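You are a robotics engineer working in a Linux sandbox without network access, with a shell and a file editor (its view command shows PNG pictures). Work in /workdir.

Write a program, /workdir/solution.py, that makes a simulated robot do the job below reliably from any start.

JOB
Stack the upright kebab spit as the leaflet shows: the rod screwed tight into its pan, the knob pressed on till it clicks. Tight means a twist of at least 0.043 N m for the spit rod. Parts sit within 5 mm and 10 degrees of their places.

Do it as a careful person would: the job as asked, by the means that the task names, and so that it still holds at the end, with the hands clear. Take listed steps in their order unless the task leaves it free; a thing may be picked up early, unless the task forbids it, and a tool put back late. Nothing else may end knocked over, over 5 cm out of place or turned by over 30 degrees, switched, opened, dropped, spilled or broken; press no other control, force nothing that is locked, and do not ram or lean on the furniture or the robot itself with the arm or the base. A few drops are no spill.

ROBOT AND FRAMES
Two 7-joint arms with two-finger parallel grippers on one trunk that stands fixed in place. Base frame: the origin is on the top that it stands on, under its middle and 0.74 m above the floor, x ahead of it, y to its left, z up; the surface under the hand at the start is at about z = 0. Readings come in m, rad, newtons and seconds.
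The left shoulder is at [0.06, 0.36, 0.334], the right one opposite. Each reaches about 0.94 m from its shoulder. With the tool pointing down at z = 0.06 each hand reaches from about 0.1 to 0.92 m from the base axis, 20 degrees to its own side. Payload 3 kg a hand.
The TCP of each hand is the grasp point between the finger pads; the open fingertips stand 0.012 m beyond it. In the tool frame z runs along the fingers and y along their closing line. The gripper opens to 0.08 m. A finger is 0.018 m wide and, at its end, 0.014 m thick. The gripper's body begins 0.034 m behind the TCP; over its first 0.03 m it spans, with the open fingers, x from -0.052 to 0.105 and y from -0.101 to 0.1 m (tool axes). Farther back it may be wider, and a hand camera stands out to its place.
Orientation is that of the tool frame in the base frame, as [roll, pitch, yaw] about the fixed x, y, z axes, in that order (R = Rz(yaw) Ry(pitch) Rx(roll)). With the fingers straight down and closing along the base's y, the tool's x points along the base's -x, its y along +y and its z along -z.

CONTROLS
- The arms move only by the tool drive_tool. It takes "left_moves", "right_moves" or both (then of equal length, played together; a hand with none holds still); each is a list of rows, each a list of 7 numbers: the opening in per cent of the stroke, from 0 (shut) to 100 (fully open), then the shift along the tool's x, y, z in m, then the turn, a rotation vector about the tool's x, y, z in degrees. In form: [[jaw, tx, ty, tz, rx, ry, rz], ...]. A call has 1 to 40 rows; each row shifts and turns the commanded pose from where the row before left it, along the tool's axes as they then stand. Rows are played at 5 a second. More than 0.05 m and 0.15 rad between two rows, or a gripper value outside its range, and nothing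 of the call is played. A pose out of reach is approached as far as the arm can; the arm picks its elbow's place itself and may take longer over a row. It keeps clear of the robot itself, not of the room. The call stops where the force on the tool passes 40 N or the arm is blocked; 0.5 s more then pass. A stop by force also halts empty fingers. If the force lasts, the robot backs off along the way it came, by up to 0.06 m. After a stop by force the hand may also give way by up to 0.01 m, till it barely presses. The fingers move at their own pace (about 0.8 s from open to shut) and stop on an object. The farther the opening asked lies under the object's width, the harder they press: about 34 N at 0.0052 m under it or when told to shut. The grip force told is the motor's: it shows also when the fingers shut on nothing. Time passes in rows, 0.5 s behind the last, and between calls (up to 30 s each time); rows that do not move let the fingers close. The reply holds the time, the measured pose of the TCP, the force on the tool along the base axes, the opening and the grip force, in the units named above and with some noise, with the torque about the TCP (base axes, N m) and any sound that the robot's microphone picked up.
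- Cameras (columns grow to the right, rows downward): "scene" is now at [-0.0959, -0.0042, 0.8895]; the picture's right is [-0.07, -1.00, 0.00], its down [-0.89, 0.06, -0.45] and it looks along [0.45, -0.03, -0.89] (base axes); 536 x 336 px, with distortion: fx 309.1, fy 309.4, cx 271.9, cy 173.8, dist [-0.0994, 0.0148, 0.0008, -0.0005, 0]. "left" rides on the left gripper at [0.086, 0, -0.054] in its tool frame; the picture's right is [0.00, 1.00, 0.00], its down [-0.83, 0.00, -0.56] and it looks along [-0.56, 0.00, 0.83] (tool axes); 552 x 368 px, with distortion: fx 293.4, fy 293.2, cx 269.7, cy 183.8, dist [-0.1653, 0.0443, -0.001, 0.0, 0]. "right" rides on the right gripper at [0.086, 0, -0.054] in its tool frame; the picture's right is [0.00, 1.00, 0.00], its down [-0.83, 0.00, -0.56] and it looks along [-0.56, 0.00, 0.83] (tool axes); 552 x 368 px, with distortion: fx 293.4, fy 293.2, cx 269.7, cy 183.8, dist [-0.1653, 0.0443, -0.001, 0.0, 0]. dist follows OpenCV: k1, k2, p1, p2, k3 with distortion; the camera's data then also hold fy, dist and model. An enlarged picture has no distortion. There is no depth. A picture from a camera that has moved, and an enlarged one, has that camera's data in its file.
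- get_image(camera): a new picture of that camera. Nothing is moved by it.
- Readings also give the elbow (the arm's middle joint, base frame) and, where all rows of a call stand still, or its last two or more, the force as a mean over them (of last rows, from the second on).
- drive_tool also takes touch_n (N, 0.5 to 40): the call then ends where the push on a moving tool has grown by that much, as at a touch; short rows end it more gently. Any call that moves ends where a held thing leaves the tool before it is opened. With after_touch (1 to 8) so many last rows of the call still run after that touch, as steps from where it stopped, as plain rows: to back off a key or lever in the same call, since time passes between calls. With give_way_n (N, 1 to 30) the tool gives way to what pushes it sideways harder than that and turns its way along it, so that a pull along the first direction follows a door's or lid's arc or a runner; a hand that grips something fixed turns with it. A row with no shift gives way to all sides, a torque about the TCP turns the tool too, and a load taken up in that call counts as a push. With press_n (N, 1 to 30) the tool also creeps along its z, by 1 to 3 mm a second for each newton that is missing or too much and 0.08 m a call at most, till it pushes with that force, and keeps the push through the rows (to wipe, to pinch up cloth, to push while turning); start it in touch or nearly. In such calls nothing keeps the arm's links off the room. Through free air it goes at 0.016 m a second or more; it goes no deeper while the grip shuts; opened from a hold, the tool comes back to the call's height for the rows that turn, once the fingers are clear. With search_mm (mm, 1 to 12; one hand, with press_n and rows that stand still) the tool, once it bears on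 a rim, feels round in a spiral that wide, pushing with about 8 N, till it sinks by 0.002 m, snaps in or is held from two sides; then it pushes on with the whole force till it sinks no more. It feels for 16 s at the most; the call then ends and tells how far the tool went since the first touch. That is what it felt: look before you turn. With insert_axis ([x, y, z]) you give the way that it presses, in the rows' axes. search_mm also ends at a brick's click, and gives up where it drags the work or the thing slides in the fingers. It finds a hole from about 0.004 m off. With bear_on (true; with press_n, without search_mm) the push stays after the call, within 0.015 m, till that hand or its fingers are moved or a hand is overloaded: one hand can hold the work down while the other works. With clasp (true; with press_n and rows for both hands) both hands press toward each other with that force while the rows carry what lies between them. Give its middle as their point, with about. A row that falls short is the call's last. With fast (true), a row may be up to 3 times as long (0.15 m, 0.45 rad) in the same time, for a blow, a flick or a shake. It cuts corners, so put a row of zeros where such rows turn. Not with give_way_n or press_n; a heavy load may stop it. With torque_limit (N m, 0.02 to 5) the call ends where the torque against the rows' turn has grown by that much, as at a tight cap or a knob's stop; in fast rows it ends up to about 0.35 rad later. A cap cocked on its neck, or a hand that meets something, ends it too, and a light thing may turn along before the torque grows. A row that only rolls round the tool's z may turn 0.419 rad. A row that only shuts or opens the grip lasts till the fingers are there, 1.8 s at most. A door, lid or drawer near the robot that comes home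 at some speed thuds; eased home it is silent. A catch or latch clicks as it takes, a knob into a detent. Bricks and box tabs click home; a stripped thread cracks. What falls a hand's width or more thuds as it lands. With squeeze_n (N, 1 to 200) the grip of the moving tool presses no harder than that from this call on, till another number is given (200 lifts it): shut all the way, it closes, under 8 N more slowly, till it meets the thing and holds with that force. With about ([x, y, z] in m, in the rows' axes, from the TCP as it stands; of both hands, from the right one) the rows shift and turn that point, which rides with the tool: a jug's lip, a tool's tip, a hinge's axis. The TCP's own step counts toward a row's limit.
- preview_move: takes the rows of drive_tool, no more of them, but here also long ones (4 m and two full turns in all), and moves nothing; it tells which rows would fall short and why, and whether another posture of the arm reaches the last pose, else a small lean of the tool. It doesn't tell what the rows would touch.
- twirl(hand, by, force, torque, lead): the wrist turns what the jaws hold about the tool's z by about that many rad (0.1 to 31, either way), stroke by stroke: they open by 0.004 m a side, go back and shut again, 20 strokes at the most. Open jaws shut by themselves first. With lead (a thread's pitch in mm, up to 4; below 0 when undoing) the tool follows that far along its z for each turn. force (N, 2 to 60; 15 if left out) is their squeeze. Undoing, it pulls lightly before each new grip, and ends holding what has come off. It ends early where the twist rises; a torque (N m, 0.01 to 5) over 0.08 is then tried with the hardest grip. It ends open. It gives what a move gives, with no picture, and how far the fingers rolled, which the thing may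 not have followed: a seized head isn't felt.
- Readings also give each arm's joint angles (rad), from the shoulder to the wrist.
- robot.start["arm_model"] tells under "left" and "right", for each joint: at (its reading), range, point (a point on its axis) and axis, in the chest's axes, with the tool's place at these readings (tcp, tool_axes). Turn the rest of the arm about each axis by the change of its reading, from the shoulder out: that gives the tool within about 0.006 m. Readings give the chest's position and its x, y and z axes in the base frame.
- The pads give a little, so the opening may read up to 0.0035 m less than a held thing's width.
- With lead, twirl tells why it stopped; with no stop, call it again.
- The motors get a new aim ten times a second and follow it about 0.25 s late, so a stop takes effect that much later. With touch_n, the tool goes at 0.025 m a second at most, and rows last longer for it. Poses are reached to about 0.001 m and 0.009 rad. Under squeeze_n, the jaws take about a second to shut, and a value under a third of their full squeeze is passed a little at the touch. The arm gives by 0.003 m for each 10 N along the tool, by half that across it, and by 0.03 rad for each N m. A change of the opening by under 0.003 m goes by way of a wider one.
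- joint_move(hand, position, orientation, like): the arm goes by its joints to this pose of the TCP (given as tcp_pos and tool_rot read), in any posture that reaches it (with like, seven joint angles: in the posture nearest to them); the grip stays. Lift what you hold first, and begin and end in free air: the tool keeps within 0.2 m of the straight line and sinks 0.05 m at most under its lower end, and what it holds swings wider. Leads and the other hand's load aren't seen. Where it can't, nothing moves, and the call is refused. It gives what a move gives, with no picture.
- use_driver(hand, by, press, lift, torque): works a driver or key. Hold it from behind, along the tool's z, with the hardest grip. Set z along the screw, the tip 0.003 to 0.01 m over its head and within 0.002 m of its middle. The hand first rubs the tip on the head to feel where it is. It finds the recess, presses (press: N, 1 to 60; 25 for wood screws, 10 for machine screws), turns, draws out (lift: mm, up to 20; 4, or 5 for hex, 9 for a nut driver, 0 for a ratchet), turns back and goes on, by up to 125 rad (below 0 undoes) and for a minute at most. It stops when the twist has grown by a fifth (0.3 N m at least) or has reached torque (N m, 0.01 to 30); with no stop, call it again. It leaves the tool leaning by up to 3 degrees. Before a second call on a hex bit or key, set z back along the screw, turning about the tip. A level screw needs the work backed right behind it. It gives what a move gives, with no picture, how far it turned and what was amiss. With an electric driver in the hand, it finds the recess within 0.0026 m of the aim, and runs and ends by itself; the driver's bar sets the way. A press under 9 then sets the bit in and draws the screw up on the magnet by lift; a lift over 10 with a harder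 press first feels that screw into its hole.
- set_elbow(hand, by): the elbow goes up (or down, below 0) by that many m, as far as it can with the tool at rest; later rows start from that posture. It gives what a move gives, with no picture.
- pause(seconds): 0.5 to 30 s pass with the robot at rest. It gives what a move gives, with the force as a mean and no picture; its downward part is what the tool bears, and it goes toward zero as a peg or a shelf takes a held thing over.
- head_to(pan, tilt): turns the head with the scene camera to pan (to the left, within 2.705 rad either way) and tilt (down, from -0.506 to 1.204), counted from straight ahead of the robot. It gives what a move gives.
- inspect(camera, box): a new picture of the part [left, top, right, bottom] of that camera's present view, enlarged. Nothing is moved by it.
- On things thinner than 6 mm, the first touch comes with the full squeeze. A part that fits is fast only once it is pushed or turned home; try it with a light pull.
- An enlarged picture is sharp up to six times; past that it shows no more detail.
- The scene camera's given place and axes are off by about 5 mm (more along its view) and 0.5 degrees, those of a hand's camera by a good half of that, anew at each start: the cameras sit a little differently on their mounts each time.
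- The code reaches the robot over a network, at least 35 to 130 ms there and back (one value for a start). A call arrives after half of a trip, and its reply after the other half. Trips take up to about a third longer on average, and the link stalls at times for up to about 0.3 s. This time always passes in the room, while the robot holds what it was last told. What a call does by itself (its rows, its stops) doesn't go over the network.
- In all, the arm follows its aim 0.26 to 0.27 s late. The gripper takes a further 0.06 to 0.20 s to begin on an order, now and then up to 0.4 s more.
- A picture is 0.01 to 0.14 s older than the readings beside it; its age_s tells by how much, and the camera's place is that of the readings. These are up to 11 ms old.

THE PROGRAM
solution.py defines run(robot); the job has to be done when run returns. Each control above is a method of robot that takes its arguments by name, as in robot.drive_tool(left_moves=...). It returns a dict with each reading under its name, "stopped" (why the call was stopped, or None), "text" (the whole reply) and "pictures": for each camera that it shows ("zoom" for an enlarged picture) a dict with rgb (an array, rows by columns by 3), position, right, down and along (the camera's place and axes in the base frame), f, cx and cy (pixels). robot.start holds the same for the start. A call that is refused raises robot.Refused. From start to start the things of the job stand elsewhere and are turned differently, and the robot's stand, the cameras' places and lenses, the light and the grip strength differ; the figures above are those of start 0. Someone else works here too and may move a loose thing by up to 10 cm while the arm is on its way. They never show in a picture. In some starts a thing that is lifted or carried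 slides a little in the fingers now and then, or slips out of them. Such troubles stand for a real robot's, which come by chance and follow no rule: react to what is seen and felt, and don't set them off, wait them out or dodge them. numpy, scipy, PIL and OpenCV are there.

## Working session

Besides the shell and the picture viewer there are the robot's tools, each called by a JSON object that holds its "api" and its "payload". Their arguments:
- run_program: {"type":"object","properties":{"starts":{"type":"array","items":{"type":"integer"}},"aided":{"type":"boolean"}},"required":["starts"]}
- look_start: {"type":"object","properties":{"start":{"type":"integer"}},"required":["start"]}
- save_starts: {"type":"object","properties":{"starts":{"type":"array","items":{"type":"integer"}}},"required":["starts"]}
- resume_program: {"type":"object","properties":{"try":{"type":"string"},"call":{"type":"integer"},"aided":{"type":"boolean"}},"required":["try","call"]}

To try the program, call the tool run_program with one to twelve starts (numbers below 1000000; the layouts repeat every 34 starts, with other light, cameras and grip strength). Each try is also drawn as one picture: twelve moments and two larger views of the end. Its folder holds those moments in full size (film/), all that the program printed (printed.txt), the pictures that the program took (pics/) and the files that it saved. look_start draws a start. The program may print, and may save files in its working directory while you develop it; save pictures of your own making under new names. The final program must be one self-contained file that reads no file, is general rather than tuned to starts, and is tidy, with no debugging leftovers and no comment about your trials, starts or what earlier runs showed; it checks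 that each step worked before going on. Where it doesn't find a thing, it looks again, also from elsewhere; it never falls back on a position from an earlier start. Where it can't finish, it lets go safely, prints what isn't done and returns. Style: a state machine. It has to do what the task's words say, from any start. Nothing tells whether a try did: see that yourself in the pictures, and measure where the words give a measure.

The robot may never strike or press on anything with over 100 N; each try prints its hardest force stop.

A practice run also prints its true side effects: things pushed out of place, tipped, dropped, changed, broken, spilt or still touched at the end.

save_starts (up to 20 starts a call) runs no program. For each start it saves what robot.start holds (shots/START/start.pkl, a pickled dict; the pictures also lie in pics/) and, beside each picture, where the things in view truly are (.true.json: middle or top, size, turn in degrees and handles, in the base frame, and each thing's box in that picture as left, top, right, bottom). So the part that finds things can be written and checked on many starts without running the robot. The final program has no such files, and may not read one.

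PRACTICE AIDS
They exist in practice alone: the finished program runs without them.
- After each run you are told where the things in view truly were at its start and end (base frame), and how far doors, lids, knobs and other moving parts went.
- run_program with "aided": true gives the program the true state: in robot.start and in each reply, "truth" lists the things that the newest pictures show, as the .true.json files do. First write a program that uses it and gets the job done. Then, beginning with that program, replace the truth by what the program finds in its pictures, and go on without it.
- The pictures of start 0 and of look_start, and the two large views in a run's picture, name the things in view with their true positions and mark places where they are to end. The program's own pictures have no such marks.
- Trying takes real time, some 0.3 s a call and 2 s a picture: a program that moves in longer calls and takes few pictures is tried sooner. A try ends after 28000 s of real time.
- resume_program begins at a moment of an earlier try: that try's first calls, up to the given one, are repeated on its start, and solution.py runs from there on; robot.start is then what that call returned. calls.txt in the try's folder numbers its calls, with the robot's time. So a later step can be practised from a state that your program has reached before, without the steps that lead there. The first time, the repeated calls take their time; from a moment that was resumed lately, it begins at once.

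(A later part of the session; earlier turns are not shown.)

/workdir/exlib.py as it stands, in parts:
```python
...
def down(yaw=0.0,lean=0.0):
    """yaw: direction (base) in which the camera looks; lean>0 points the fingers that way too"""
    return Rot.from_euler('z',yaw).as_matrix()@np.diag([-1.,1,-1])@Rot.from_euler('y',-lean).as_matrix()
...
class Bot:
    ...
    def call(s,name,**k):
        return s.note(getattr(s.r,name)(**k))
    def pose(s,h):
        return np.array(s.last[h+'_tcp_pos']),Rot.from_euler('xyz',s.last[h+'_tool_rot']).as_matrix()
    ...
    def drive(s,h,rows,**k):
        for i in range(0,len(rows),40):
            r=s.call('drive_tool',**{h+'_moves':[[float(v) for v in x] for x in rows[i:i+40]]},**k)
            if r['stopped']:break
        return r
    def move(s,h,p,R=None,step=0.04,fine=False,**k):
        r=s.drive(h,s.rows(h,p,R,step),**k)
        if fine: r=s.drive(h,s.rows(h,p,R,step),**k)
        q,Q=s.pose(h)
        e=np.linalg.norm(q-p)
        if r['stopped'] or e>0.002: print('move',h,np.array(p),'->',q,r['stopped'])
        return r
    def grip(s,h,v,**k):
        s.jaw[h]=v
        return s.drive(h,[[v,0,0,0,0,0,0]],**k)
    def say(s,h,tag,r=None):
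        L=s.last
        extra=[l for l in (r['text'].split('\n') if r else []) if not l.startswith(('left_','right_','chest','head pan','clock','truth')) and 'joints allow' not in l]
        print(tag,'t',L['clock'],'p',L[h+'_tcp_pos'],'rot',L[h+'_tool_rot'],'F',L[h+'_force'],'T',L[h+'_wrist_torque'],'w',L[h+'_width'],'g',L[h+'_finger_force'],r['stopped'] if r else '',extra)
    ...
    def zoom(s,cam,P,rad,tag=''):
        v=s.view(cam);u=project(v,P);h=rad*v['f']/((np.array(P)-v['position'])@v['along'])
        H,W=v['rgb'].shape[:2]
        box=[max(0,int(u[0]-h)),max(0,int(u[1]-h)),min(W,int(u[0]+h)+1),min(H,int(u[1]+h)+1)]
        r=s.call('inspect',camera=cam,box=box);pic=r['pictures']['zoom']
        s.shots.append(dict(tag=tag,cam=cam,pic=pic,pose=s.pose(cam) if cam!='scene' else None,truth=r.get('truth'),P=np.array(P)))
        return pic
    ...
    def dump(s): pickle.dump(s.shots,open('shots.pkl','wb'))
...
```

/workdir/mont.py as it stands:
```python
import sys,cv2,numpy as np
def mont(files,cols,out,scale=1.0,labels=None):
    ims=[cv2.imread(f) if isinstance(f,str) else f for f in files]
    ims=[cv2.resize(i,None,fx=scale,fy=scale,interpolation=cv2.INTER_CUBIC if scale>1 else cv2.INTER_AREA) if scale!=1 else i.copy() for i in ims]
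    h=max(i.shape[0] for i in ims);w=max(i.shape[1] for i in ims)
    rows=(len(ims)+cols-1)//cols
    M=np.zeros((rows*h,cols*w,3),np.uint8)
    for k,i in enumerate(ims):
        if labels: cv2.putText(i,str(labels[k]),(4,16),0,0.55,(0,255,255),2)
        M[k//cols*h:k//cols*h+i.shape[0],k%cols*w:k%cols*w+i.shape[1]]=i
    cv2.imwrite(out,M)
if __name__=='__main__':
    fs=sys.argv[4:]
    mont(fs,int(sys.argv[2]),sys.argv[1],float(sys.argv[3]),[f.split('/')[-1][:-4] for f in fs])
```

{"api": "resume_program", "payload": {"try": "runs/008_start0", "call": 42, "aided": true}}

```text
start 0: the program ran to its end; ended at 309 s after 105 calls; force stops 0; side effects: sp rod is still touched; picture: runs/010_start0/film.png
truly, at the start (base frame, m): spit drip pan middle [0.264, -0.046, 0.01], turned 101.0 degrees; onion slice middle [0.494, -0.321, 0.007], turned -35.0 degrees; kefta patty middle [0.222, 0.302, 0.009], turned 115.0 degrees; tomato slice middle [0.236, -0.327, 0.014], turned -103.0 degrees; kefta patty middle [0.456, 0.171, 0.017], turned -129.0 degrees; zucchini slice middle [0.365, -0.398, 0.007], turned 1.0 degrees; kefta patty middle [0.428, 0.024, 0.009], turned 38.0 degrees; lemon slice middle [0.367, -0.321, 0.014], turned -180.0 degrees; spit rod middle [0.411, 0.33, 0.075], turned -111.0 degrees; spit knob middle [0.423, -0.142, 0.015], turned -31.0 degrees; leaflet middle [0.619, -0.04, 0.133], turned -90.0 degrees; rod holder middle [0.411, 0.33, 0.02], turned -111.0 degrees; meat board middle [0.35, 0.169, 0.004], turned -102.0 degrees
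truly, at the end (base frame, m): spit drip pan middle [0.264, -0.045, 0.01], turned 101.0 degrees; onion slice middle [0.494, -0.321, 0.007], turned -35.0 degrees; kefta patty middle [0.222, 0.302, 0.009], turned 115.0 degrees; tomato slice middle [0.236, -0.327, 0.014], turned -103.0 degrees; kefta patty middle [0.456, 0.171, 0.017], turned -129.0 degrees; zucchini slice middle [0.365, -0.398, 0.007], turned 1.0 degrees; kefta patty middle [0.428, 0.024, 0.009], turned 38.0 degrees; lemon slice middle [0.367, -0.321, 0.014], turned -180.0 degrees; spit rod middle [0.264, -0.045, 0.078], turned -156.0 degrees; spit knob middle [0.423, -0.142, 0.015], turned -31.0 degrees; meat board middle [0.35, 0.169, 0.004], turned -102.0 degrees; vegetable board middle [0.32, -0.282, 0.004], turned -85.0 degrees; leaflet middle [0.619, -0.04, 0.133], turned -90.0 degrees; lamb kebab middle [0.335, -0.489, 0.017], turned -2.0 degrees; skewer rest middle [0.505, -0.57, 0.031], turned -90.0 degrees; rod holder middle [0.411, 0.33, 0.02], turned -111.0 degrees
free -0.006499999999999999 0.02006863224038948
shut t 215.9 p [0.2636, -0.0446, 0.1209] rot [-3.137, 0.019, 0.175] F [-0.1, -0.4, 0.7] T [-0.01, 0.02, 0.0] w 0.0071 g 34.2 None []
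0.05 [-3.138, 0.019, 0.166] 0.0071 34.3 [-0.05, 0.02, -0.02] stopped in row 2 (left hand): the torque grew by the amount asked; the commanded pose is now the measured one
    [ 0.02 -0.02 -0.01 -0.03  0.01  0.01 -0.02  0.04 -0.03  0.03 -0.01  0.03] 0.0016666666666666663
   yaw -155.0 101.0 [0.009, 0.147]
0.07 [-3.14, 0.019, 0.15] 0.0071 34.0 [-0.04, -0.02, -0.02] stopped in row 3 (left hand): the torque grew by the amount asked; the commanded pose is now the measured one
    [-0.04  0.    0.01 -0.02  0.01 -0.01  0.02  0.   -0.02  0.01  0.03  0.01] -1.4456028966473392e-19
   yaw -156.0 101.0 [0.009, 0.147]
0.09 [-3.14, 0.019, 0.138] 0.0071 33.5 [0.0, 0.0, -0.03] stopped in row 3 (left hand): the torque grew by the amount asked; the commanded pose is now the measured one
    [ 0.01 -0.02  0.   -0.03  0.03  0.01  0.    0.03  0.03  0.02  0.01  0.  ] 0.0075
   yaw -156.0 101.0 [0.009, 0.147]
0.12 [3.142, 0.019, 0.113] 0.0072 33.5 [-0.03, -0.04, -0.04] stopped in row 3 (left hand): the torque grew by the amount asked; the commanded pose is now the measured one
    [ 0.01 -0.01 -0.01 -0.01  0.02  0.02  0.04  0.02  0.03  0.03  0.03  0.01] 0.015000000000000001
   yaw -156.0 101.0 [0.009, 0.147]
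0.16 [3.142, 0.019, -0.141] 0.0072 34.1 [-0.02, 0.0, 0.05] None
    [ 0.03  0.03  0.01  0.03  0.    0.    0.   -0.02  0.01  0.01  0.    0.  ] 0.008333333333333333
   yaw -156.0 101.0 [0.009, 0.147]
0.2 [3.138, 0.018, -0.408] 0.0072 34.1 [0.09, -0.01, 0.1] None
    [0.03 0.03 0.05 0.05 0.03 0.04 0.04 0.06 0.04 0.03 0.05 0.01] 0.03833333333333334
   yaw -156.0 101.0 [0.009, 0.147]
```

```bash
cd /workdir
cat > ex6.py <<'E'
def run(robot):
    b=Bot(robot);L='left';R='right';b.jaw[L]=40
    b.cams=pickle.load(open('/workdir/shots/0/start.pkl','rb'))['pictures']
    rod=np.array([0.2638,-0.0448,0.147])
    b.move(L,[*rod[:2],0.28],None)
    park={L:[0.5,0.40,0.5],R:[0.5,-0.45,0.5]}
    b.move(L,park[L],down(0));b.move(R,park[R],down(0))
    parts=[('onion',R,[0.494,-0.321],0,0.014,0),('patty',L,[0.428,0.024],0,0.018,-1.5),('tomato',L,[0.236,-0.327],0.008,0.012,-1.4),('patty',L,[0.456,0.171],0.008,0.018,-1.0),('zuc',R,[0.365,-0.398],0,0.013,1.2),('patty',R,[0.222,0.302],0,0.018,1.4),('lemon',R,[0.367,-0.321],0.008,0.012,1.2)]
    top=0.02
    for n,h,xy,z0,t,yaw in parts:
        b.jaw[h]=100
        b.move(h,[0.36,xy[1],0.32],down(yaw))
        b.move(h,[*xy,0.1],down(yaw));b.call('pause',seconds=0.5)
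        r=b.move(h,[*xy,z0+0.014],down(yaw),step=0.015);b.call('pause',seconds=0.5)
        off=np.array([*xy,z0])-b.pose(h)[0]
        r=b.grip(h,0,squeeze_n=15);b.say(h,n+' shut',r)
        b.move(h,[*xy,0.22],down(yaw))
        b.zoom(h,b.pose(h)[0]+[0,0,t-0.014],0.035,n)
        b.move(h,[*rod[:2],0.22],down(yaw))
        b.move(h,[*rod[:2],0.175],down(yaw));b.call('pause',seconds=0.5)
        zt=max(0.147-0.030,top+0.014+0.001)
        r=b.move(h,[*rod[:2],zt],down(yaw),step=0.005,touch_n=4);b.say(h,n+' down',r)
        r=b.grip(h,100);b.say(h,n+' open',r)
        b.move(h,[*rod[:2],0.25],down(yaw))
        b.zoom(h,[*rod[:2],0.08],0.07,n)
        top+=t
        b.move(h,[0.36,-0.045,0.32],down(yaw))
        b.move(h,park[h],down(0))
    h=R;xy=[0.423,-0.142];yaw=1.2
    b.jaw[h]=70
    b.move(h,[0.36,xy[1],0.32],down(yaw))
    b.move(h,[*xy,0.1],down(yaw));b.call('pause',seconds=0.5)
    b.move(h,[*xy,0.018],down(yaw),step=0.015)
    r=b.grip(h,0,squeeze_n=200);b.say(h,'knob shut',r)
    b.move(h,[*xy,0.22],down(yaw))
    b.zoom(h,b.pose(h)[0],0.03,'knob')
    b.move(h,[*rod[:2],0.22],down(yaw))
    b.move(h,[*rod[:2],0.175],down(yaw));b.call('pause',seconds=0.5)
    r=b.move(h,[*rod[:2],0.13],down(yaw),step=0.003,touch_n=4);b.say(h,'knob down',r)
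    for i in range(14):
        r=b.drive(h,[[0,0,0,0.001,0,0,0]]+[[0]*7]*3);b.say(h,'press',r)
        if abs(r[h+'_force'][2])>25: break
    b.zoom(h,[*rod[:2],0.13],0.05,'knob')
    print(b.truth['spit knob'])
    b.dump()
E
cat exlib.py ex6.py > solution.py
```

```text
(no output)
```

{"api": "resume_program", "payload": {"try": "runs/008_start0", "call": 42, "aided": true}}

```text
start 0: the program ran to its end; ended at 431 s after 147 calls; force stops 2, the hardest at 40 N; side effects: sp knob is still touched; window handle2 is still touched; picture: runs/011_start0/film.png
truly, at the start (base frame, m): spit drip pan middle [0.264, -0.046, 0.01], turned 101.0 degrees; onion slice middle [0.494, -0.321, 0.007], turned -35.0 degrees; kefta patty middle [0.222, 0.302, 0.009], turned 115.0 degrees; tomato slice middle [0.236, -0.327, 0.014], turned -103.0 degrees; kefta patty middle [0.456, 0.171, 0.017], turned -129.0 degrees; zucchini slice middle [0.365, -0.398, 0.007], turned 1.0 degrees; kefta patty middle [0.428, 0.024, 0.009], turned 38.0 degrees; lemon slice middle [0.367, -0.321, 0.014], turned -180.0 degrees; spit rod middle [0.411, 0.33, 0.075], turned -111.0 degrees; spit knob middle [0.423, -0.142, 0.015], turned -31.0 degrees; leaflet middle [0.619, -0.04, 0.133], turned -90.0 degrees; rod holder middle [0.411, 0.33, 0.02], turned -111.0 degrees; meat board middle [0.35, 0.169, 0.004], turned -102.0 degrees
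truly, at the end (base frame, m): spit drip pan middle [0.264, -0.045, 0.01], turned 101.0 degrees; onion slice middle [0.265, -0.044, 0.027], turned -35.0 degrees; kefta patty middle [0.222, 0.302, 0.009], turned 115.0 degrees; tomato slice middle [0.245, -0.335, 0.014], turned -102.0 degrees; kefta patty middle [0.264, -0.044, 0.061], turned -122.0 degrees; zucchini slice middle [0.264, -0.044, 0.077], turned -5.0 degrees; kefta patty middle [0.264, -0.045, 0.043], turned 38.0 degrees; lemon slice middle [0.264, -0.044, 0.089], turned -178.0 degrees; spit rod middle [0.264, -0.044, 0.078], turned -156.0 degrees; spit knob middle [0.264, -0.044, 0.145], turned -39.0 degrees; meat board middle [0.35, 0.169, 0.004], turned -102.0 degrees; vegetable board middle [0.33, -0.289, 0.004], turned -81.0 degrees; leaflet middle [0.619, -0.04, 0.133], turned -90.0 degrees; rod holder middle [0.411, 0.33, 0.02], turned -111.0 degrees
nt on something, up to 32 N', 'hardest press of base, trunk or arm so far: 58 N', 'stops so far: 10, the hardest at 40 N']
press t 421.4 p [0.2647, -0.0427, 0.1479] rot [-3.14, 0.004, -1.941] F [-2.6, -4.6, 12.7] T [-0.01, 0.07, 0.07] w 0.0258 g 34.2 None ['the left upper arm leant on something, up to 32 N', 'hardest press of base, trunk or arm so far: 58 N', 'stops so far: 10, the hardest at 40 N']
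press t 422.9 p [0.2647, -0.0427, 0.1478] rot [-3.14, 0.004, -1.941] F [-1.4, -4.8, 13.4] T [-0.02, 0.09, 0.04] w 0.0258 g 34.1 None ['the left upper arm leant on something, up to 32 N', 'hardest press of base, trunk or arm so far: 58 N', 'stops so far: 10, the hardest at 40 N']
press t 424.2 p [0.2646, -0.0426, 0.1477] rot [-3.138, 0.005, -1.941] F [-1.0, -2.6, 15.7] T [0.04, 0.01, 0.02] w 0.0252 g 34.2 None ['the left upper arm leant on something, up to 32 N', 'hardest press of base, trunk or arm so far: 58 N', 'stops so far: 10, the hardest at 40 N']
press t 425.7 p [0.2648, -0.0422, 0.1474] rot [-3.138, 0.007, -1.941] F [-0.3, -2.9, 17.7] T [-0.02, 0.03, 0.08] w 0.0255 g 34.3 None ['the left upper arm leant on something, up to 32 N', 'hardest press of base, trunk or arm so far: 58 N', 'stops so far: 10, the hardest at 40 N']
press t 427.1 p [0.265, -0.042, 0.1459] rot [-3.14, 0.004, -1.941] F [-3.3, -5.1, 17.8] T [-0.06, 0.09, 0.02] w 0.0255 g 34.1 None ['the left upper arm leant on something, up to 32 N', 'hardest press of base, trunk or arm so far: 58 N', 'stops so far: 10, the hardest at 40 N']
press t 428.5 p [0.265, -0.042, 0.1459] rot [-3.136, 0.005, -1.943] F [-1.8, -4.4, 21.9] T [-0.1, 0.07, 0.01] w 0.0255 g 34.2 None ['the left upper arm leant on something, up to 32 N', 'hardest press of base, trunk or arm so far: 58 N', 'stops so far: 10, the hardest at 40 N']
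press t 429.9 p [0.265, -0.0419, 0.1458] rot [-3.136, 0.005, -1.943] F [-1.3, -3.7, 21.6] T [-0.09, 0.11, 0.02] w 0.0255 g 33.7 None ['the left upper arm leant on something, up to 32 N', 'hardest press of base, trunk or arm so far: 58 N', 'stops so far: 10, the hardest at 40 N']
press t 431.3 p [0.265, -0.0419, 0.1458] rot [-3.136, 0.005, -1.943] F [-2.8, -6.4, 26.7] T [-0.11, 0.06, 0.0] w 0.0255 g 33.5 None ['the left upper arm leant on something, up to 32 N', 'hardest press of base, trunk or arm so far: 58 N', 'stops so far: 10, the hardest at 40 N']
[{'name': 'spit knob', 'centre': [0.264, -0.044, 0.145], 'size': [0.027, 0.026, 0.03], 'yaw': -39.0, 'tilt': 0, 'foot_top_z': [0.13, 0.16]}]
```

```bash
cd /workdir; cut -c1-330 runs/011_start0/printed.txt | grep -v "^move.*None$" | sed 's/the commanded pose now.*//' | cut -c1-260 | head -48; python3 mont.py tmp/a.png 4 0.75 $(ls runs/011_start0/pics/*.png | grep -v 000_ | tail -16)
```

```text
onion shut t 212.8 p [0.4934, -0.3214, 0.0156] rot [3.141, 0.0, 3.142] F [0.3, 0.5, 0.1] T [0.0, -0.02, -0.01] w 0.0555 g 13.6 None []
onion down t 223.1 p [0.2648, -0.0446, 0.1172] rot [3.138, -0.002, 3.142] F [1.2, -0.1, -0.9] T [-0.02, 0.02, 0.01] w 0.0554 g 13.0 None []
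onion open t 224.1 p [0.2648, -0.0446, 0.1173] rot [3.138, -0.002, 3.142] F [0.0, -1.2, 0.6] T [0.0, 0.0, 0.0] w 0.08 g 0.1 None []
patty shut t 240.9 p [0.428, 0.0227, 0.0148] rot [3.14, 0.002, 1.641] F [-0.3, -0.4, 0.2] T [0.01, -0.04, 0.0] w 0.0556 g 13.0 None []
patty down t 249.5 p [0.2637, -0.0445, 0.1153] rot [3.142, 0.002, 1.641] F [-0.6, -3.3, 0.7] T [-0.04, -0.02, 0.0] w 0.0556 g 12.5 None []
patty open t 250.7 p [0.2636, -0.0432, 0.1149] rot [3.142, 0.002, 1.641] F [1.0, 0.5, 0.4] T [-0.01, 0.02, 0.0] w 0.0796 g 0.1 None []
tomato shut t 273.1 p [0.2725, -0.3259, 0.1604] rot [-3.14, 0.0, 1.742] F [-0.2, 0.0, -0.1] T [0.01, 0.02, -0.04] w 0.0 g 0.1 None []
move left [ 0.2638 -0.0448  0.117 ] -> [ 0.2641 -0.0468  0.1591] stopped in row 5 (left hand): the force on the tool changed by as much as was asked; 
tomato down t 280.6 p [0.2641, -0.0468, 0.1591] rot [-3.14, -0.005, 1.742] F [-0.4, -0.4, 0.8] T [0.04, 0.01, 0.01] w 0.0 g 0.1 stopped in row 5 (left hand): the force on the tool changed by as much as was asked; 
tomato open t 282.2 p [0.2641, -0.0468, 0.1591] rot [-3.14, -0.005, 1.742] F [0.3, -0.6, 0.2] T [0.0, 0.0, 0.02] w 0.0798 g 0.0 None []
move left [0.5 0.4 0.5] -> [0.4233 0.1338 0.3941] stopped in row 7 (left hand): the arm was blocked (upper arm on something outside); the commanded pose is now the measured one
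move left [0.36  0.171 0.32 ] -> [0.4161 0.1279 0.3791] stopped in row 2 (left hand): the arm was blocked (upper arm on something outside); the commanded pose is now the measured one
patty shut t 297.7 p [0.455, 0.1724, 0.022] rot [-3.14, 0.004, 2.143] F [-0.6, -0.2, 1.2] T [0.0, -0.02, 0.01] w 0.0546 g 13.8 None ['hardest press of base, trunk or arm so far: 41 N', 'stops so far: 2']
move left [ 0.2638 -0.0448  0.117 ] -> [ 0.2646 -0.0429  0.1422] stopped in row 9 (left hand): the force on the tool changed by as much as was asked; 
patty down t 306.9 p [0.2646, -0.0429, 0.1422] rot [-3.138, 0.005, 2.147] F [-0.6, 0.0, -0.1] T [0.01, 0.02, -0.04] w 0.0546 g 12.9 stopped in row 9 (left hand): the force on the tool changed by as much as was asked; 
patty open t 308.1 p [0.2646, -0.0428, 0.1422] rot [-3.138, 0.005, 2.147] F [-1.1, 0.0, 0.1] T [0.0, 0.02, -0.01] w 0.0794 g 0.0 None ['hardest press of base, trunk or arm so far: 41 N', 'stops so far: 2']
move left [0.5 0.4 0.5] -> [0.4172 0.1403 0.3932] stopped in row 7 (left hand): the arm was blocked (upper arm on something outside); the commanded pose is now the measured one
move right [ 0.365 -0.398  0.014] -> [ 0.3649 -0.3997  0.0197] stopped in row 6 (right hand): the force on the tool passed its limit at 40 N (the readings are from after the stop); the commanded pose is now the measured one
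zuc shut t 325.1 p [0.3648, -0.3996, 0.0201] rot [3.138, 0.01, -1.934] F [-1.7, 1.0, 8.1] T [0.05, 0.22, 0.0] w 0.0458 g 12.9 None ['the left upper arm leant on something, up to 26 N', 'hardest press of base, trunk or arm so far: 58 N', 'stops so far: 4, the h
move right [ 0.2638 -0.0448  0.117 ] -> [ 0.2662 -0.045   0.1661] stopped in row 4 (right hand): the force on the tool changed by as much as was asked; 
zuc down t 333.6 p [0.2662, -0.045, 0.1661] rot [-3.138, 0.0, -1.943] F [-0.3, 1.3, 0.7] T [0.04, -0.01, 0.01] w 0.0458 g 12.4 stopped in row 4 (right hand): the force on the tool changed by as much as was asked; 
zuc open t 334.8 p [0.2662, -0.0451, 0.166] rot [-3.138, 0.0, -1.943] F [-0.5, 0.1, -0.8] T [0.01, 0.02, 0.01] w 0.0799 g 0.1 None ['the left upper arm leant on something, up to 25 N', 'hardest press of base, trunk or arm so far: 58 N', 'stops so far: 4, the h
move right [0.36  0.302 0.32 ] -> [ 0.4213 -0.0176  0.3929] stopped in row 14 (left hand): the arm was blocked (hand on the other arm); the commanded pose is now the measured one
move right [0.222 0.302 0.1  ] -> [ 0.4167 -0.0092  0.3857] stopped in row 2 (right hand): the force on the tool passed its limit at 40 N (the readings are from after the stop); the commanded pose is now the measured one
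move right [0.222 0.302 0.014] -> [0.3994 0.0144 0.3555] stopped in row 5 (left hand): the arm was blocked (upper arm on something outside); the commanded pose is now the measured one
patty shut t 354.3 p [0.399, 0.0143, 0.3549] rot [3.114, 0.051, -2.216] F [0.4, 0.2, 0.1] T [-0.02, 0.01, 0.01] w 0.0 g 26.9 None ['the left upper arm leant on something, up to 34 N', 'hardest press of base, trunk or arm so far: 58 N', 'stops so far: 8, the ha
move right [0.222 0.302 0.22 ] -> [0.392  0.0266 0.3477] stopped in row 2 (left hand): the arm was blocked (upper arm on something outside); the commanded pose is now the measured one
move right [ 0.2638 -0.0448  0.22  ] -> [0.3917 0.0266 0.3469] stopped in row 1 (left hand): the arm was blocked (upper arm on something outside); the commanded pose is now the measured one
move right [ 0.2638 -0.0448  0.117 ] -> [ 0.2639 -0.0451  0.1591] stopped in row 5 (right hand): the force on the tool changed by as much as was asked; 
patty down t 361.4 p [0.2639, -0.0451, 0.1591] rot [3.14, -0.002, -1.745] F [0.8, 0.2, 0.1] T [-0.01, -0.01, -0.01] w 0.0 g 26.1 stopped in row 5 (right hand): the force on the tool changed by as much as was asked; 
patty open t 363.0 p [0.264, -0.0451, 0.1588] rot [3.14, -0.002, -1.738] F [0.4, 0.3, 0.6] T [0.0, -0.01, 0.02] w 0.0801 g 0.2 None ['the left upper arm leant on something, up to 34 N', 'hardest press of base, trunk or arm so far: 58 N', 'stops so far: 10, the
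lemon shut t 379.6 p [0.3687, -0.3209, 0.0212] rot [3.141, -0.002, -1.948] F [0.4, -0.5, 0.2] T [-0.02, -0.01, -0.03] w 0.0494 g 13.2 None ['the left upper arm leant on something, up to 33 N', 'hardest press of base, trunk or arm so far: 58 N', 'stops so far: 
move right [ 0.2638 -0.0448  0.128 ] -> [ 0.2642 -0.0472  0.1418] stopped in row 9 (right hand): the force on the tool changed by as much as was asked; 
lemon down t 388.6 p [0.2642, -0.0472, 0.1418] rot [-3.136, 0.002, -1.94] F [-0.5, 1.0, 1.0] T [-0.01, 0.02, 0.01] w 0.0494 g 13.0 stopped in row 9 (right hand): the force on the tool changed by as much as was asked; 
lemon open t 389.8 p [0.2641, -0.0473, 0.1416] rot [-3.136, 0.0, -1.94] F [-0.1, -0.6, 0.9] T [0.0, -0.02, -0.02] w 0.0802 g 0.0 None ['the left upper arm leant on something, up to 33 N', 'hardest press of base, trunk or arm so far: 58 N', 'stops so far: 10, t
knob shut t 404.5 p [0.4227, -0.1405, 0.0181] rot [3.138, -0.002, -1.943] F [0.9, -0.1, 0.7] T [0.0, -0.01, 0.01] w 0.0262 g 34.1 None ['the left upper arm leant on something, up to 32 N', 'hardest press of base, trunk or arm so far: 58 N', 'stops so far: 10, 
move right [ 0.2638 -0.0448  0.13  ] -> [ 0.2643 -0.0434  0.1482] stopped in row 11 (right hand): the force on the tool changed by as much as was asked; 
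knob down t 413.0 p [0.2643, -0.0434, 0.1482] rot [-3.14, 0.002, -1.941] F [-0.1, -1.0, -1.4] T [0.03, 0.05, 0.05] w 0.0261 g 33.8 stopped in row 11 (right hand): the force on the tool changed by as much as was asked; 
press t 414.4 p [0.2643, -0.0433, 0.1482] rot [-3.138, 0.002, -1.941] F [0.9, -0.8, 0.0] T [0.03, 0.0, 0.0] w 0.0261 g 34.0 None ['the left upper arm leant on something, up to 32 N', 'hardest press of base, trunk or arm so far: 58 N', 'stops so far: 10, the ha
press t 415.8 p [0.2644, -0.0433, 0.1482] rot [-3.136, 0.002, -1.941] F [-0.2, -0.5, 3.3] T [0.0, 0.02, -0.03] w 0.0261 g 33.5 None ['the left upper arm leant on something, up to 32 N', 'hardest press of base, trunk or arm so far: 58 N', 'stops so far: 10, the
press t 417.2 p [0.2645, -0.0432, 0.1482] rot [-3.136, 0.0, -1.941] F [-1.3, -1.8, 6.7] T [-0.07, 0.0, 0.06] w 0.0261 g 34.3 None ['the left upper arm leant on something, up to 32 N', 'hardest press of base, trunk or arm so far: 58 N', 'stops so far: 10, the h
press t 418.6 p [0.2645, -0.0431, 0.1481] rot [-3.138, 0.0, -1.941] F [-2.4, -2.2, 8.9] T [-0.08, 0.01, 0.0] w 0.0259 g 33.9 None ['the left upper arm leant on something, up to 32 N', 'hardest press of base, trunk or arm so far: 58 N', 'stops so far: 10, the h
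press t 420.0 p [0.2645, -0.043, 0.1481] rot [-3.138, 0.002, -1.941] F [-1.9, -4.8, 11.5] T [-0.02, 0.08, 0.05] w 0.0259 g 33.8 None ['the left upper arm leant on something, up to 32 N', 'hardest press of base, trunk or arm so far: 58 N', 'stops so far: 10, th
press t 421.4 p [0.2647, -0.0427, 0.1479] rot [-3.14, 0.004, -1.941] F [-2.6, -4.6, 12.7] T [-0.01, 0.07, 0.07] w 0.0258 g 34.2 None ['the left upper arm leant on something, up to 32 N', 'hardest press of base, trunk or arm so far: 58 N', 'stops so far: 10, th
press t 422.9 p [0.2647, -0.0427, 0.1478] rot [-3.14, 0.004, -1.941] F [-1.4, -4.8, 13.4] T [-0.02, 0.09, 0.04] w 0.0258 g 34.1 None ['the left upper arm leant on something, up to 32 N', 'hardest press of base, trunk or arm so far: 58 N', 'stops so far: 10, th
press t 424.2 p [0.2646, -0.0426, 0.1477] rot [-3.138, 0.005, -1.941] F [-1.0, -2.6, 15.7] T [0.04, 0.01, 0.02] w 0.0252 g 34.2 None ['the left upper arm leant on something, up to 32 N', 'hardest press of base, trunk or arm so far: 58 N', 'stops so far: 10, th
press t 425.7 p [0.2648, -0.0422, 0.1474] rot [-3.138, 0.007, -1.941] F [-0.3, -2.9, 17.7] T [-0.02, 0.03, 0.08] w 0.0255 g 34.3 None ['the left upper arm leant on something, up to 32 N', 'hardest press of base, trunk or arm so far: 58 N', 'stops so far: 10, t
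press t 427.1 p [0.265, -0.042, 0.1459] rot [-3.14, 0.004, -1.941] F [-3.3, -5.1, 17.8] T [-0.06, 0.09, 0.02] w 0.0255 g 34.1 None ['the left upper arm leant on something, up to 32 N', 'hardest press of base, trunk or arm so far: 58 N', 'stops so far: 10, the 
```

View /workdir/tmp/a.png

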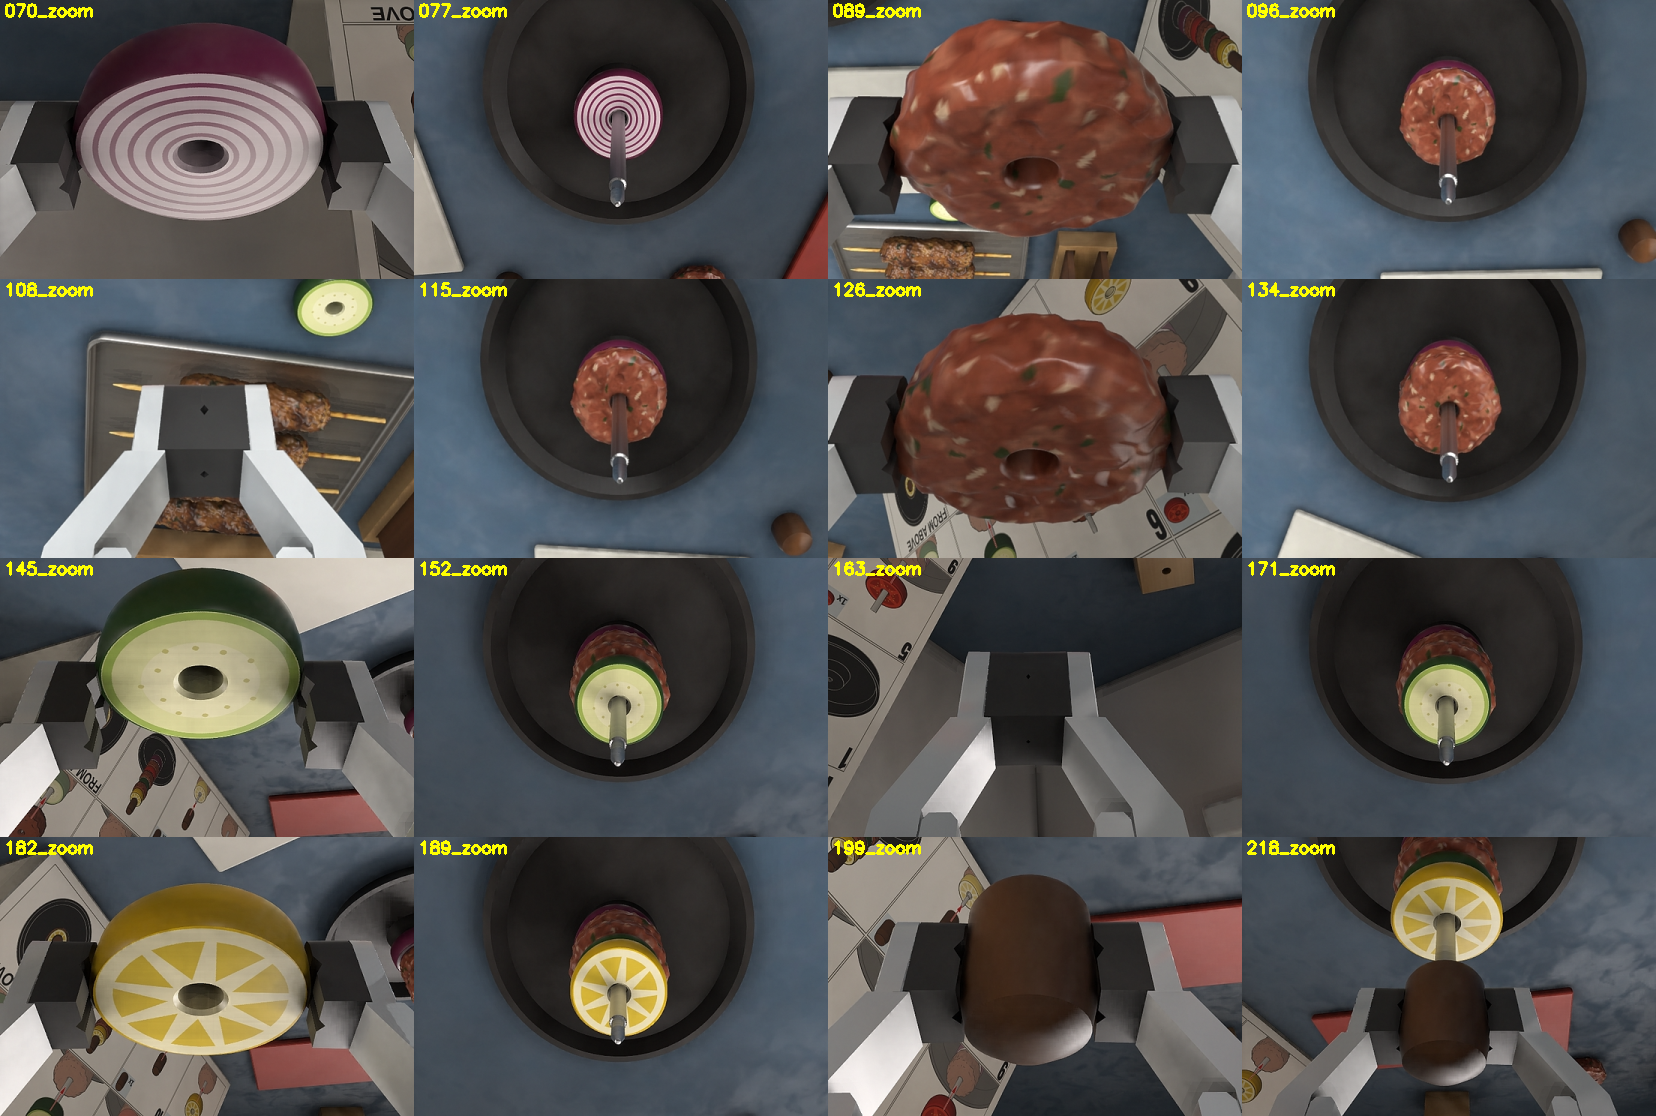

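```bash
cd /workdir; grep -o -i "[^']*\(sound\|click\|thud\|heard\)[^']*" runs/011_start0/printed.txt | sort | uniq -c; grep -n "^press" runs/011_start0/printed.txt | cut -c1-130; grep -n "inspect\|drive" runs/011_start0/calls.txt | tail -22; grep "^move" runs/011_start0/printed.txt | grep None | head -20
```

```text
      1 heard: snap
75:press t 414.4 p [0.2643, -0.0433, 0.1482] rot [-3.138, 0.002, -1.941] F [0.9, -0.8, 0.0] T [0.03, 0.0, 0.0] w 0.0261 g 34.0 Non
76:press t 415.8 p [0.2644, -0.0433, 0.1482] rot [-3.136, 0.002, -1.941] F [-0.2, -0.5, 3.3] T [0.0, 0.02, -0.03] w 0.0261 g 33.5 
77:press t 417.2 p [0.2645, -0.0432, 0.1482] rot [-3.136, 0.0, -1.941] F [-1.3, -1.8, 6.7] T [-0.07, 0.0, 0.06] w 0.0261 g 34.3 No
78:press t 418.6 p [0.2645, -0.0431, 0.1481] rot [-3.138, 0.0, -1.941] F [-2.4, -2.2, 8.9] T [-0.08, 0.01, 0.0] w 0.0259 g 33.9 No
79:press t 420.0 p [0.2645, -0.043, 0.1481] rot [-3.138, 0.002, -1.941] F [-1.9, -4.8, 11.5] T [-0.02, 0.08, 0.05] w 0.0259 g 33.8
80:press t 421.4 p [0.2647, -0.0427, 0.1479] rot [-3.14, 0.004, -1.941] F [-2.6, -4.6, 12.7] T [-0.01, 0.07, 0.07] w 0.0258 g 34.2
81:press t 422.9 p [0.2647, -0.0427, 0.1478] rot [-3.14, 0.004, -1.941] F [-1.4, -4.8, 13.4] T [-0.02, 0.09, 0.04] w 0.0258 g 34.1
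82:press t 424.2 p [0.2646, -0.0426, 0.1477] rot [-3.138, 0.005, -1.941] F [-1.0, -2.6, 15.7] T [0.04, 0.01, 0.02] w 0.0252 g 34.2
83:press t 425.7 p [0.2648, -0.0422, 0.1474] rot [-3.138, 0.007, -1.941] F [-0.3, -2.9, 17.7] T [-0.02, 0.03, 0.08] w 0.0255 g 34.
84:press t 427.1 p [0.265, -0.042, 0.1459] rot [-3.14, 0.004, -1.941] F [-3.3, -5.1, 17.8] T [-0.06, 0.09, 0.02] w 0.0255 g 34.1 N
85:press t 428.5 p [0.265, -0.042, 0.1459] rot [-3.136, 0.005, -1.943] F [-1.8, -4.4, 21.9] T [-0.1, 0.07, 0.01] w 0.0255 g 34.2 N
86:press t 429.9 p [0.265, -0.0419, 0.1458] rot [-3.136, 0.005, -1.943] F [-1.3, -3.7, 21.6] T [-0.09, 0.11, 0.02] w 0.0255 g 33.7
87:press t 431.3 p [0.265, -0.0419, 0.1458] rot [-3.136, 0.005, -1.943] F [-2.8, -6.4, 26.7] T [-0.11, 0.06, 0.0] w 0.0255 g 33.5 
166:166 399.9 s drive_tool
168:168 402.8 s drive_tool
169:169 404.5 s drive_tool
170:170 406.3 s drive_tool
171:171 406.4 s inspect
172:172 408.1 s drive_tool
173:173 409.1 s drive_tool
175:175 413.0 s drive_tool
176:176 414.4 s drive_tool
177:177 415.8 s drive_tool
178:178 417.2 s drive_tool
179:179 418.6 s drive_tool
180:180 420.0 s drive_tool
181:181 421.4 s drive_tool
182:182 422.9 s drive_tool
183:183 424.2 s drive_tool
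184:184 425.7 s drive_tool
185:185 427.1 s drive_tool
186:186 428.5 s drive_tool
187:187 429.9 s drive_tool
188:188 431.3 s drive_tool
189:189 431.3 s inspect
move left [0.5 0.4 0.5] -> [0.5021 0.3988 0.5008] None
move right [ 0.36  -0.321  0.32 ] -> [ 0.3607 -0.3189  0.3156] None
move right [ 0.494 -0.321  0.1  ] -> [ 0.4927 -0.3229  0.1008] None
move right [ 0.494 -0.321  0.22 ] -> [ 0.4966 -0.3199  0.221 ] None
move right [ 0.2638 -0.0448  0.22  ] -> [ 0.2616 -0.0446  0.2166] None
move right [ 0.5  -0.45  0.5 ] -> [ 0.5029 -0.4475  0.4984] None
move left [0.36  0.024 0.32 ] -> [0.3603 0.0238 0.3175] None
move left [0.428 0.024 0.1  ] -> [0.4296 0.0259 0.099 ] None
move left [0.428 0.024 0.22 ] -> [0.4272 0.0228 0.2185] None
move left [ 0.2638 -0.0448  0.22  ] -> [ 0.2644 -0.044   0.2226] None
move left [ 0.2638 -0.0448  0.25  ] -> [ 0.2626 -0.0425  0.2508] None
move left [ 0.36  -0.045  0.32 ] -> [ 0.3623 -0.0481  0.3222] None
move left [0.5 0.4 0.5] -> [0.4979 0.399  0.4988] None
move left [ 0.36  -0.327  0.32 ] -> [ 0.36   -0.3247  0.3159] None
move left [ 0.236 -0.327  0.1  ] -> [ 0.2723 -0.3259  0.1621] None
move left [ 0.236 -0.327  0.022] -> [ 0.2724 -0.326   0.1601] None
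move left [ 0.236 -0.327  0.22 ] -> [ 0.2725 -0.3258  0.1604] None
move left [ 0.2638 -0.0448  0.22  ] -> [ 0.263  -0.0454  0.2227] None
move left [ 0.2638 -0.0448  0.25  ] -> [ 0.2627 -0.0422  0.2506] None
move left [ 0.2638 -0.0448  0.22  ] -> [ 0.2639 -0.0463  0.2186] None
```

```bash
cd /workdir; grep -n "heard" runs/011_start0/printed.txt
```

```text
74:knob down t 413.0 p [0.2643, -0.0434, 0.1482] rot [-3.14, 0.002, -1.941] F [-0.1, -1.0, -1.4] T [0.03, 0.05, 0.05] w 0.0261 g 33.8 stopped in row 11 (right hand): the force on the tool changed by as much as was asked; the commanded pose now lies on the row's line, as far along as the tool got ['the left upper arm leant on something, up to 32 N', 'heard: snap', 'hardest press of base, trunk or arm so far: 58 N', 'stops so far: 10, the hardest at 40 N', "stopped in row 11 (right hand): the force on the tool changed by as much as was asked; the commanded pose now lies on the row's line, as far along as the tool got"]
```

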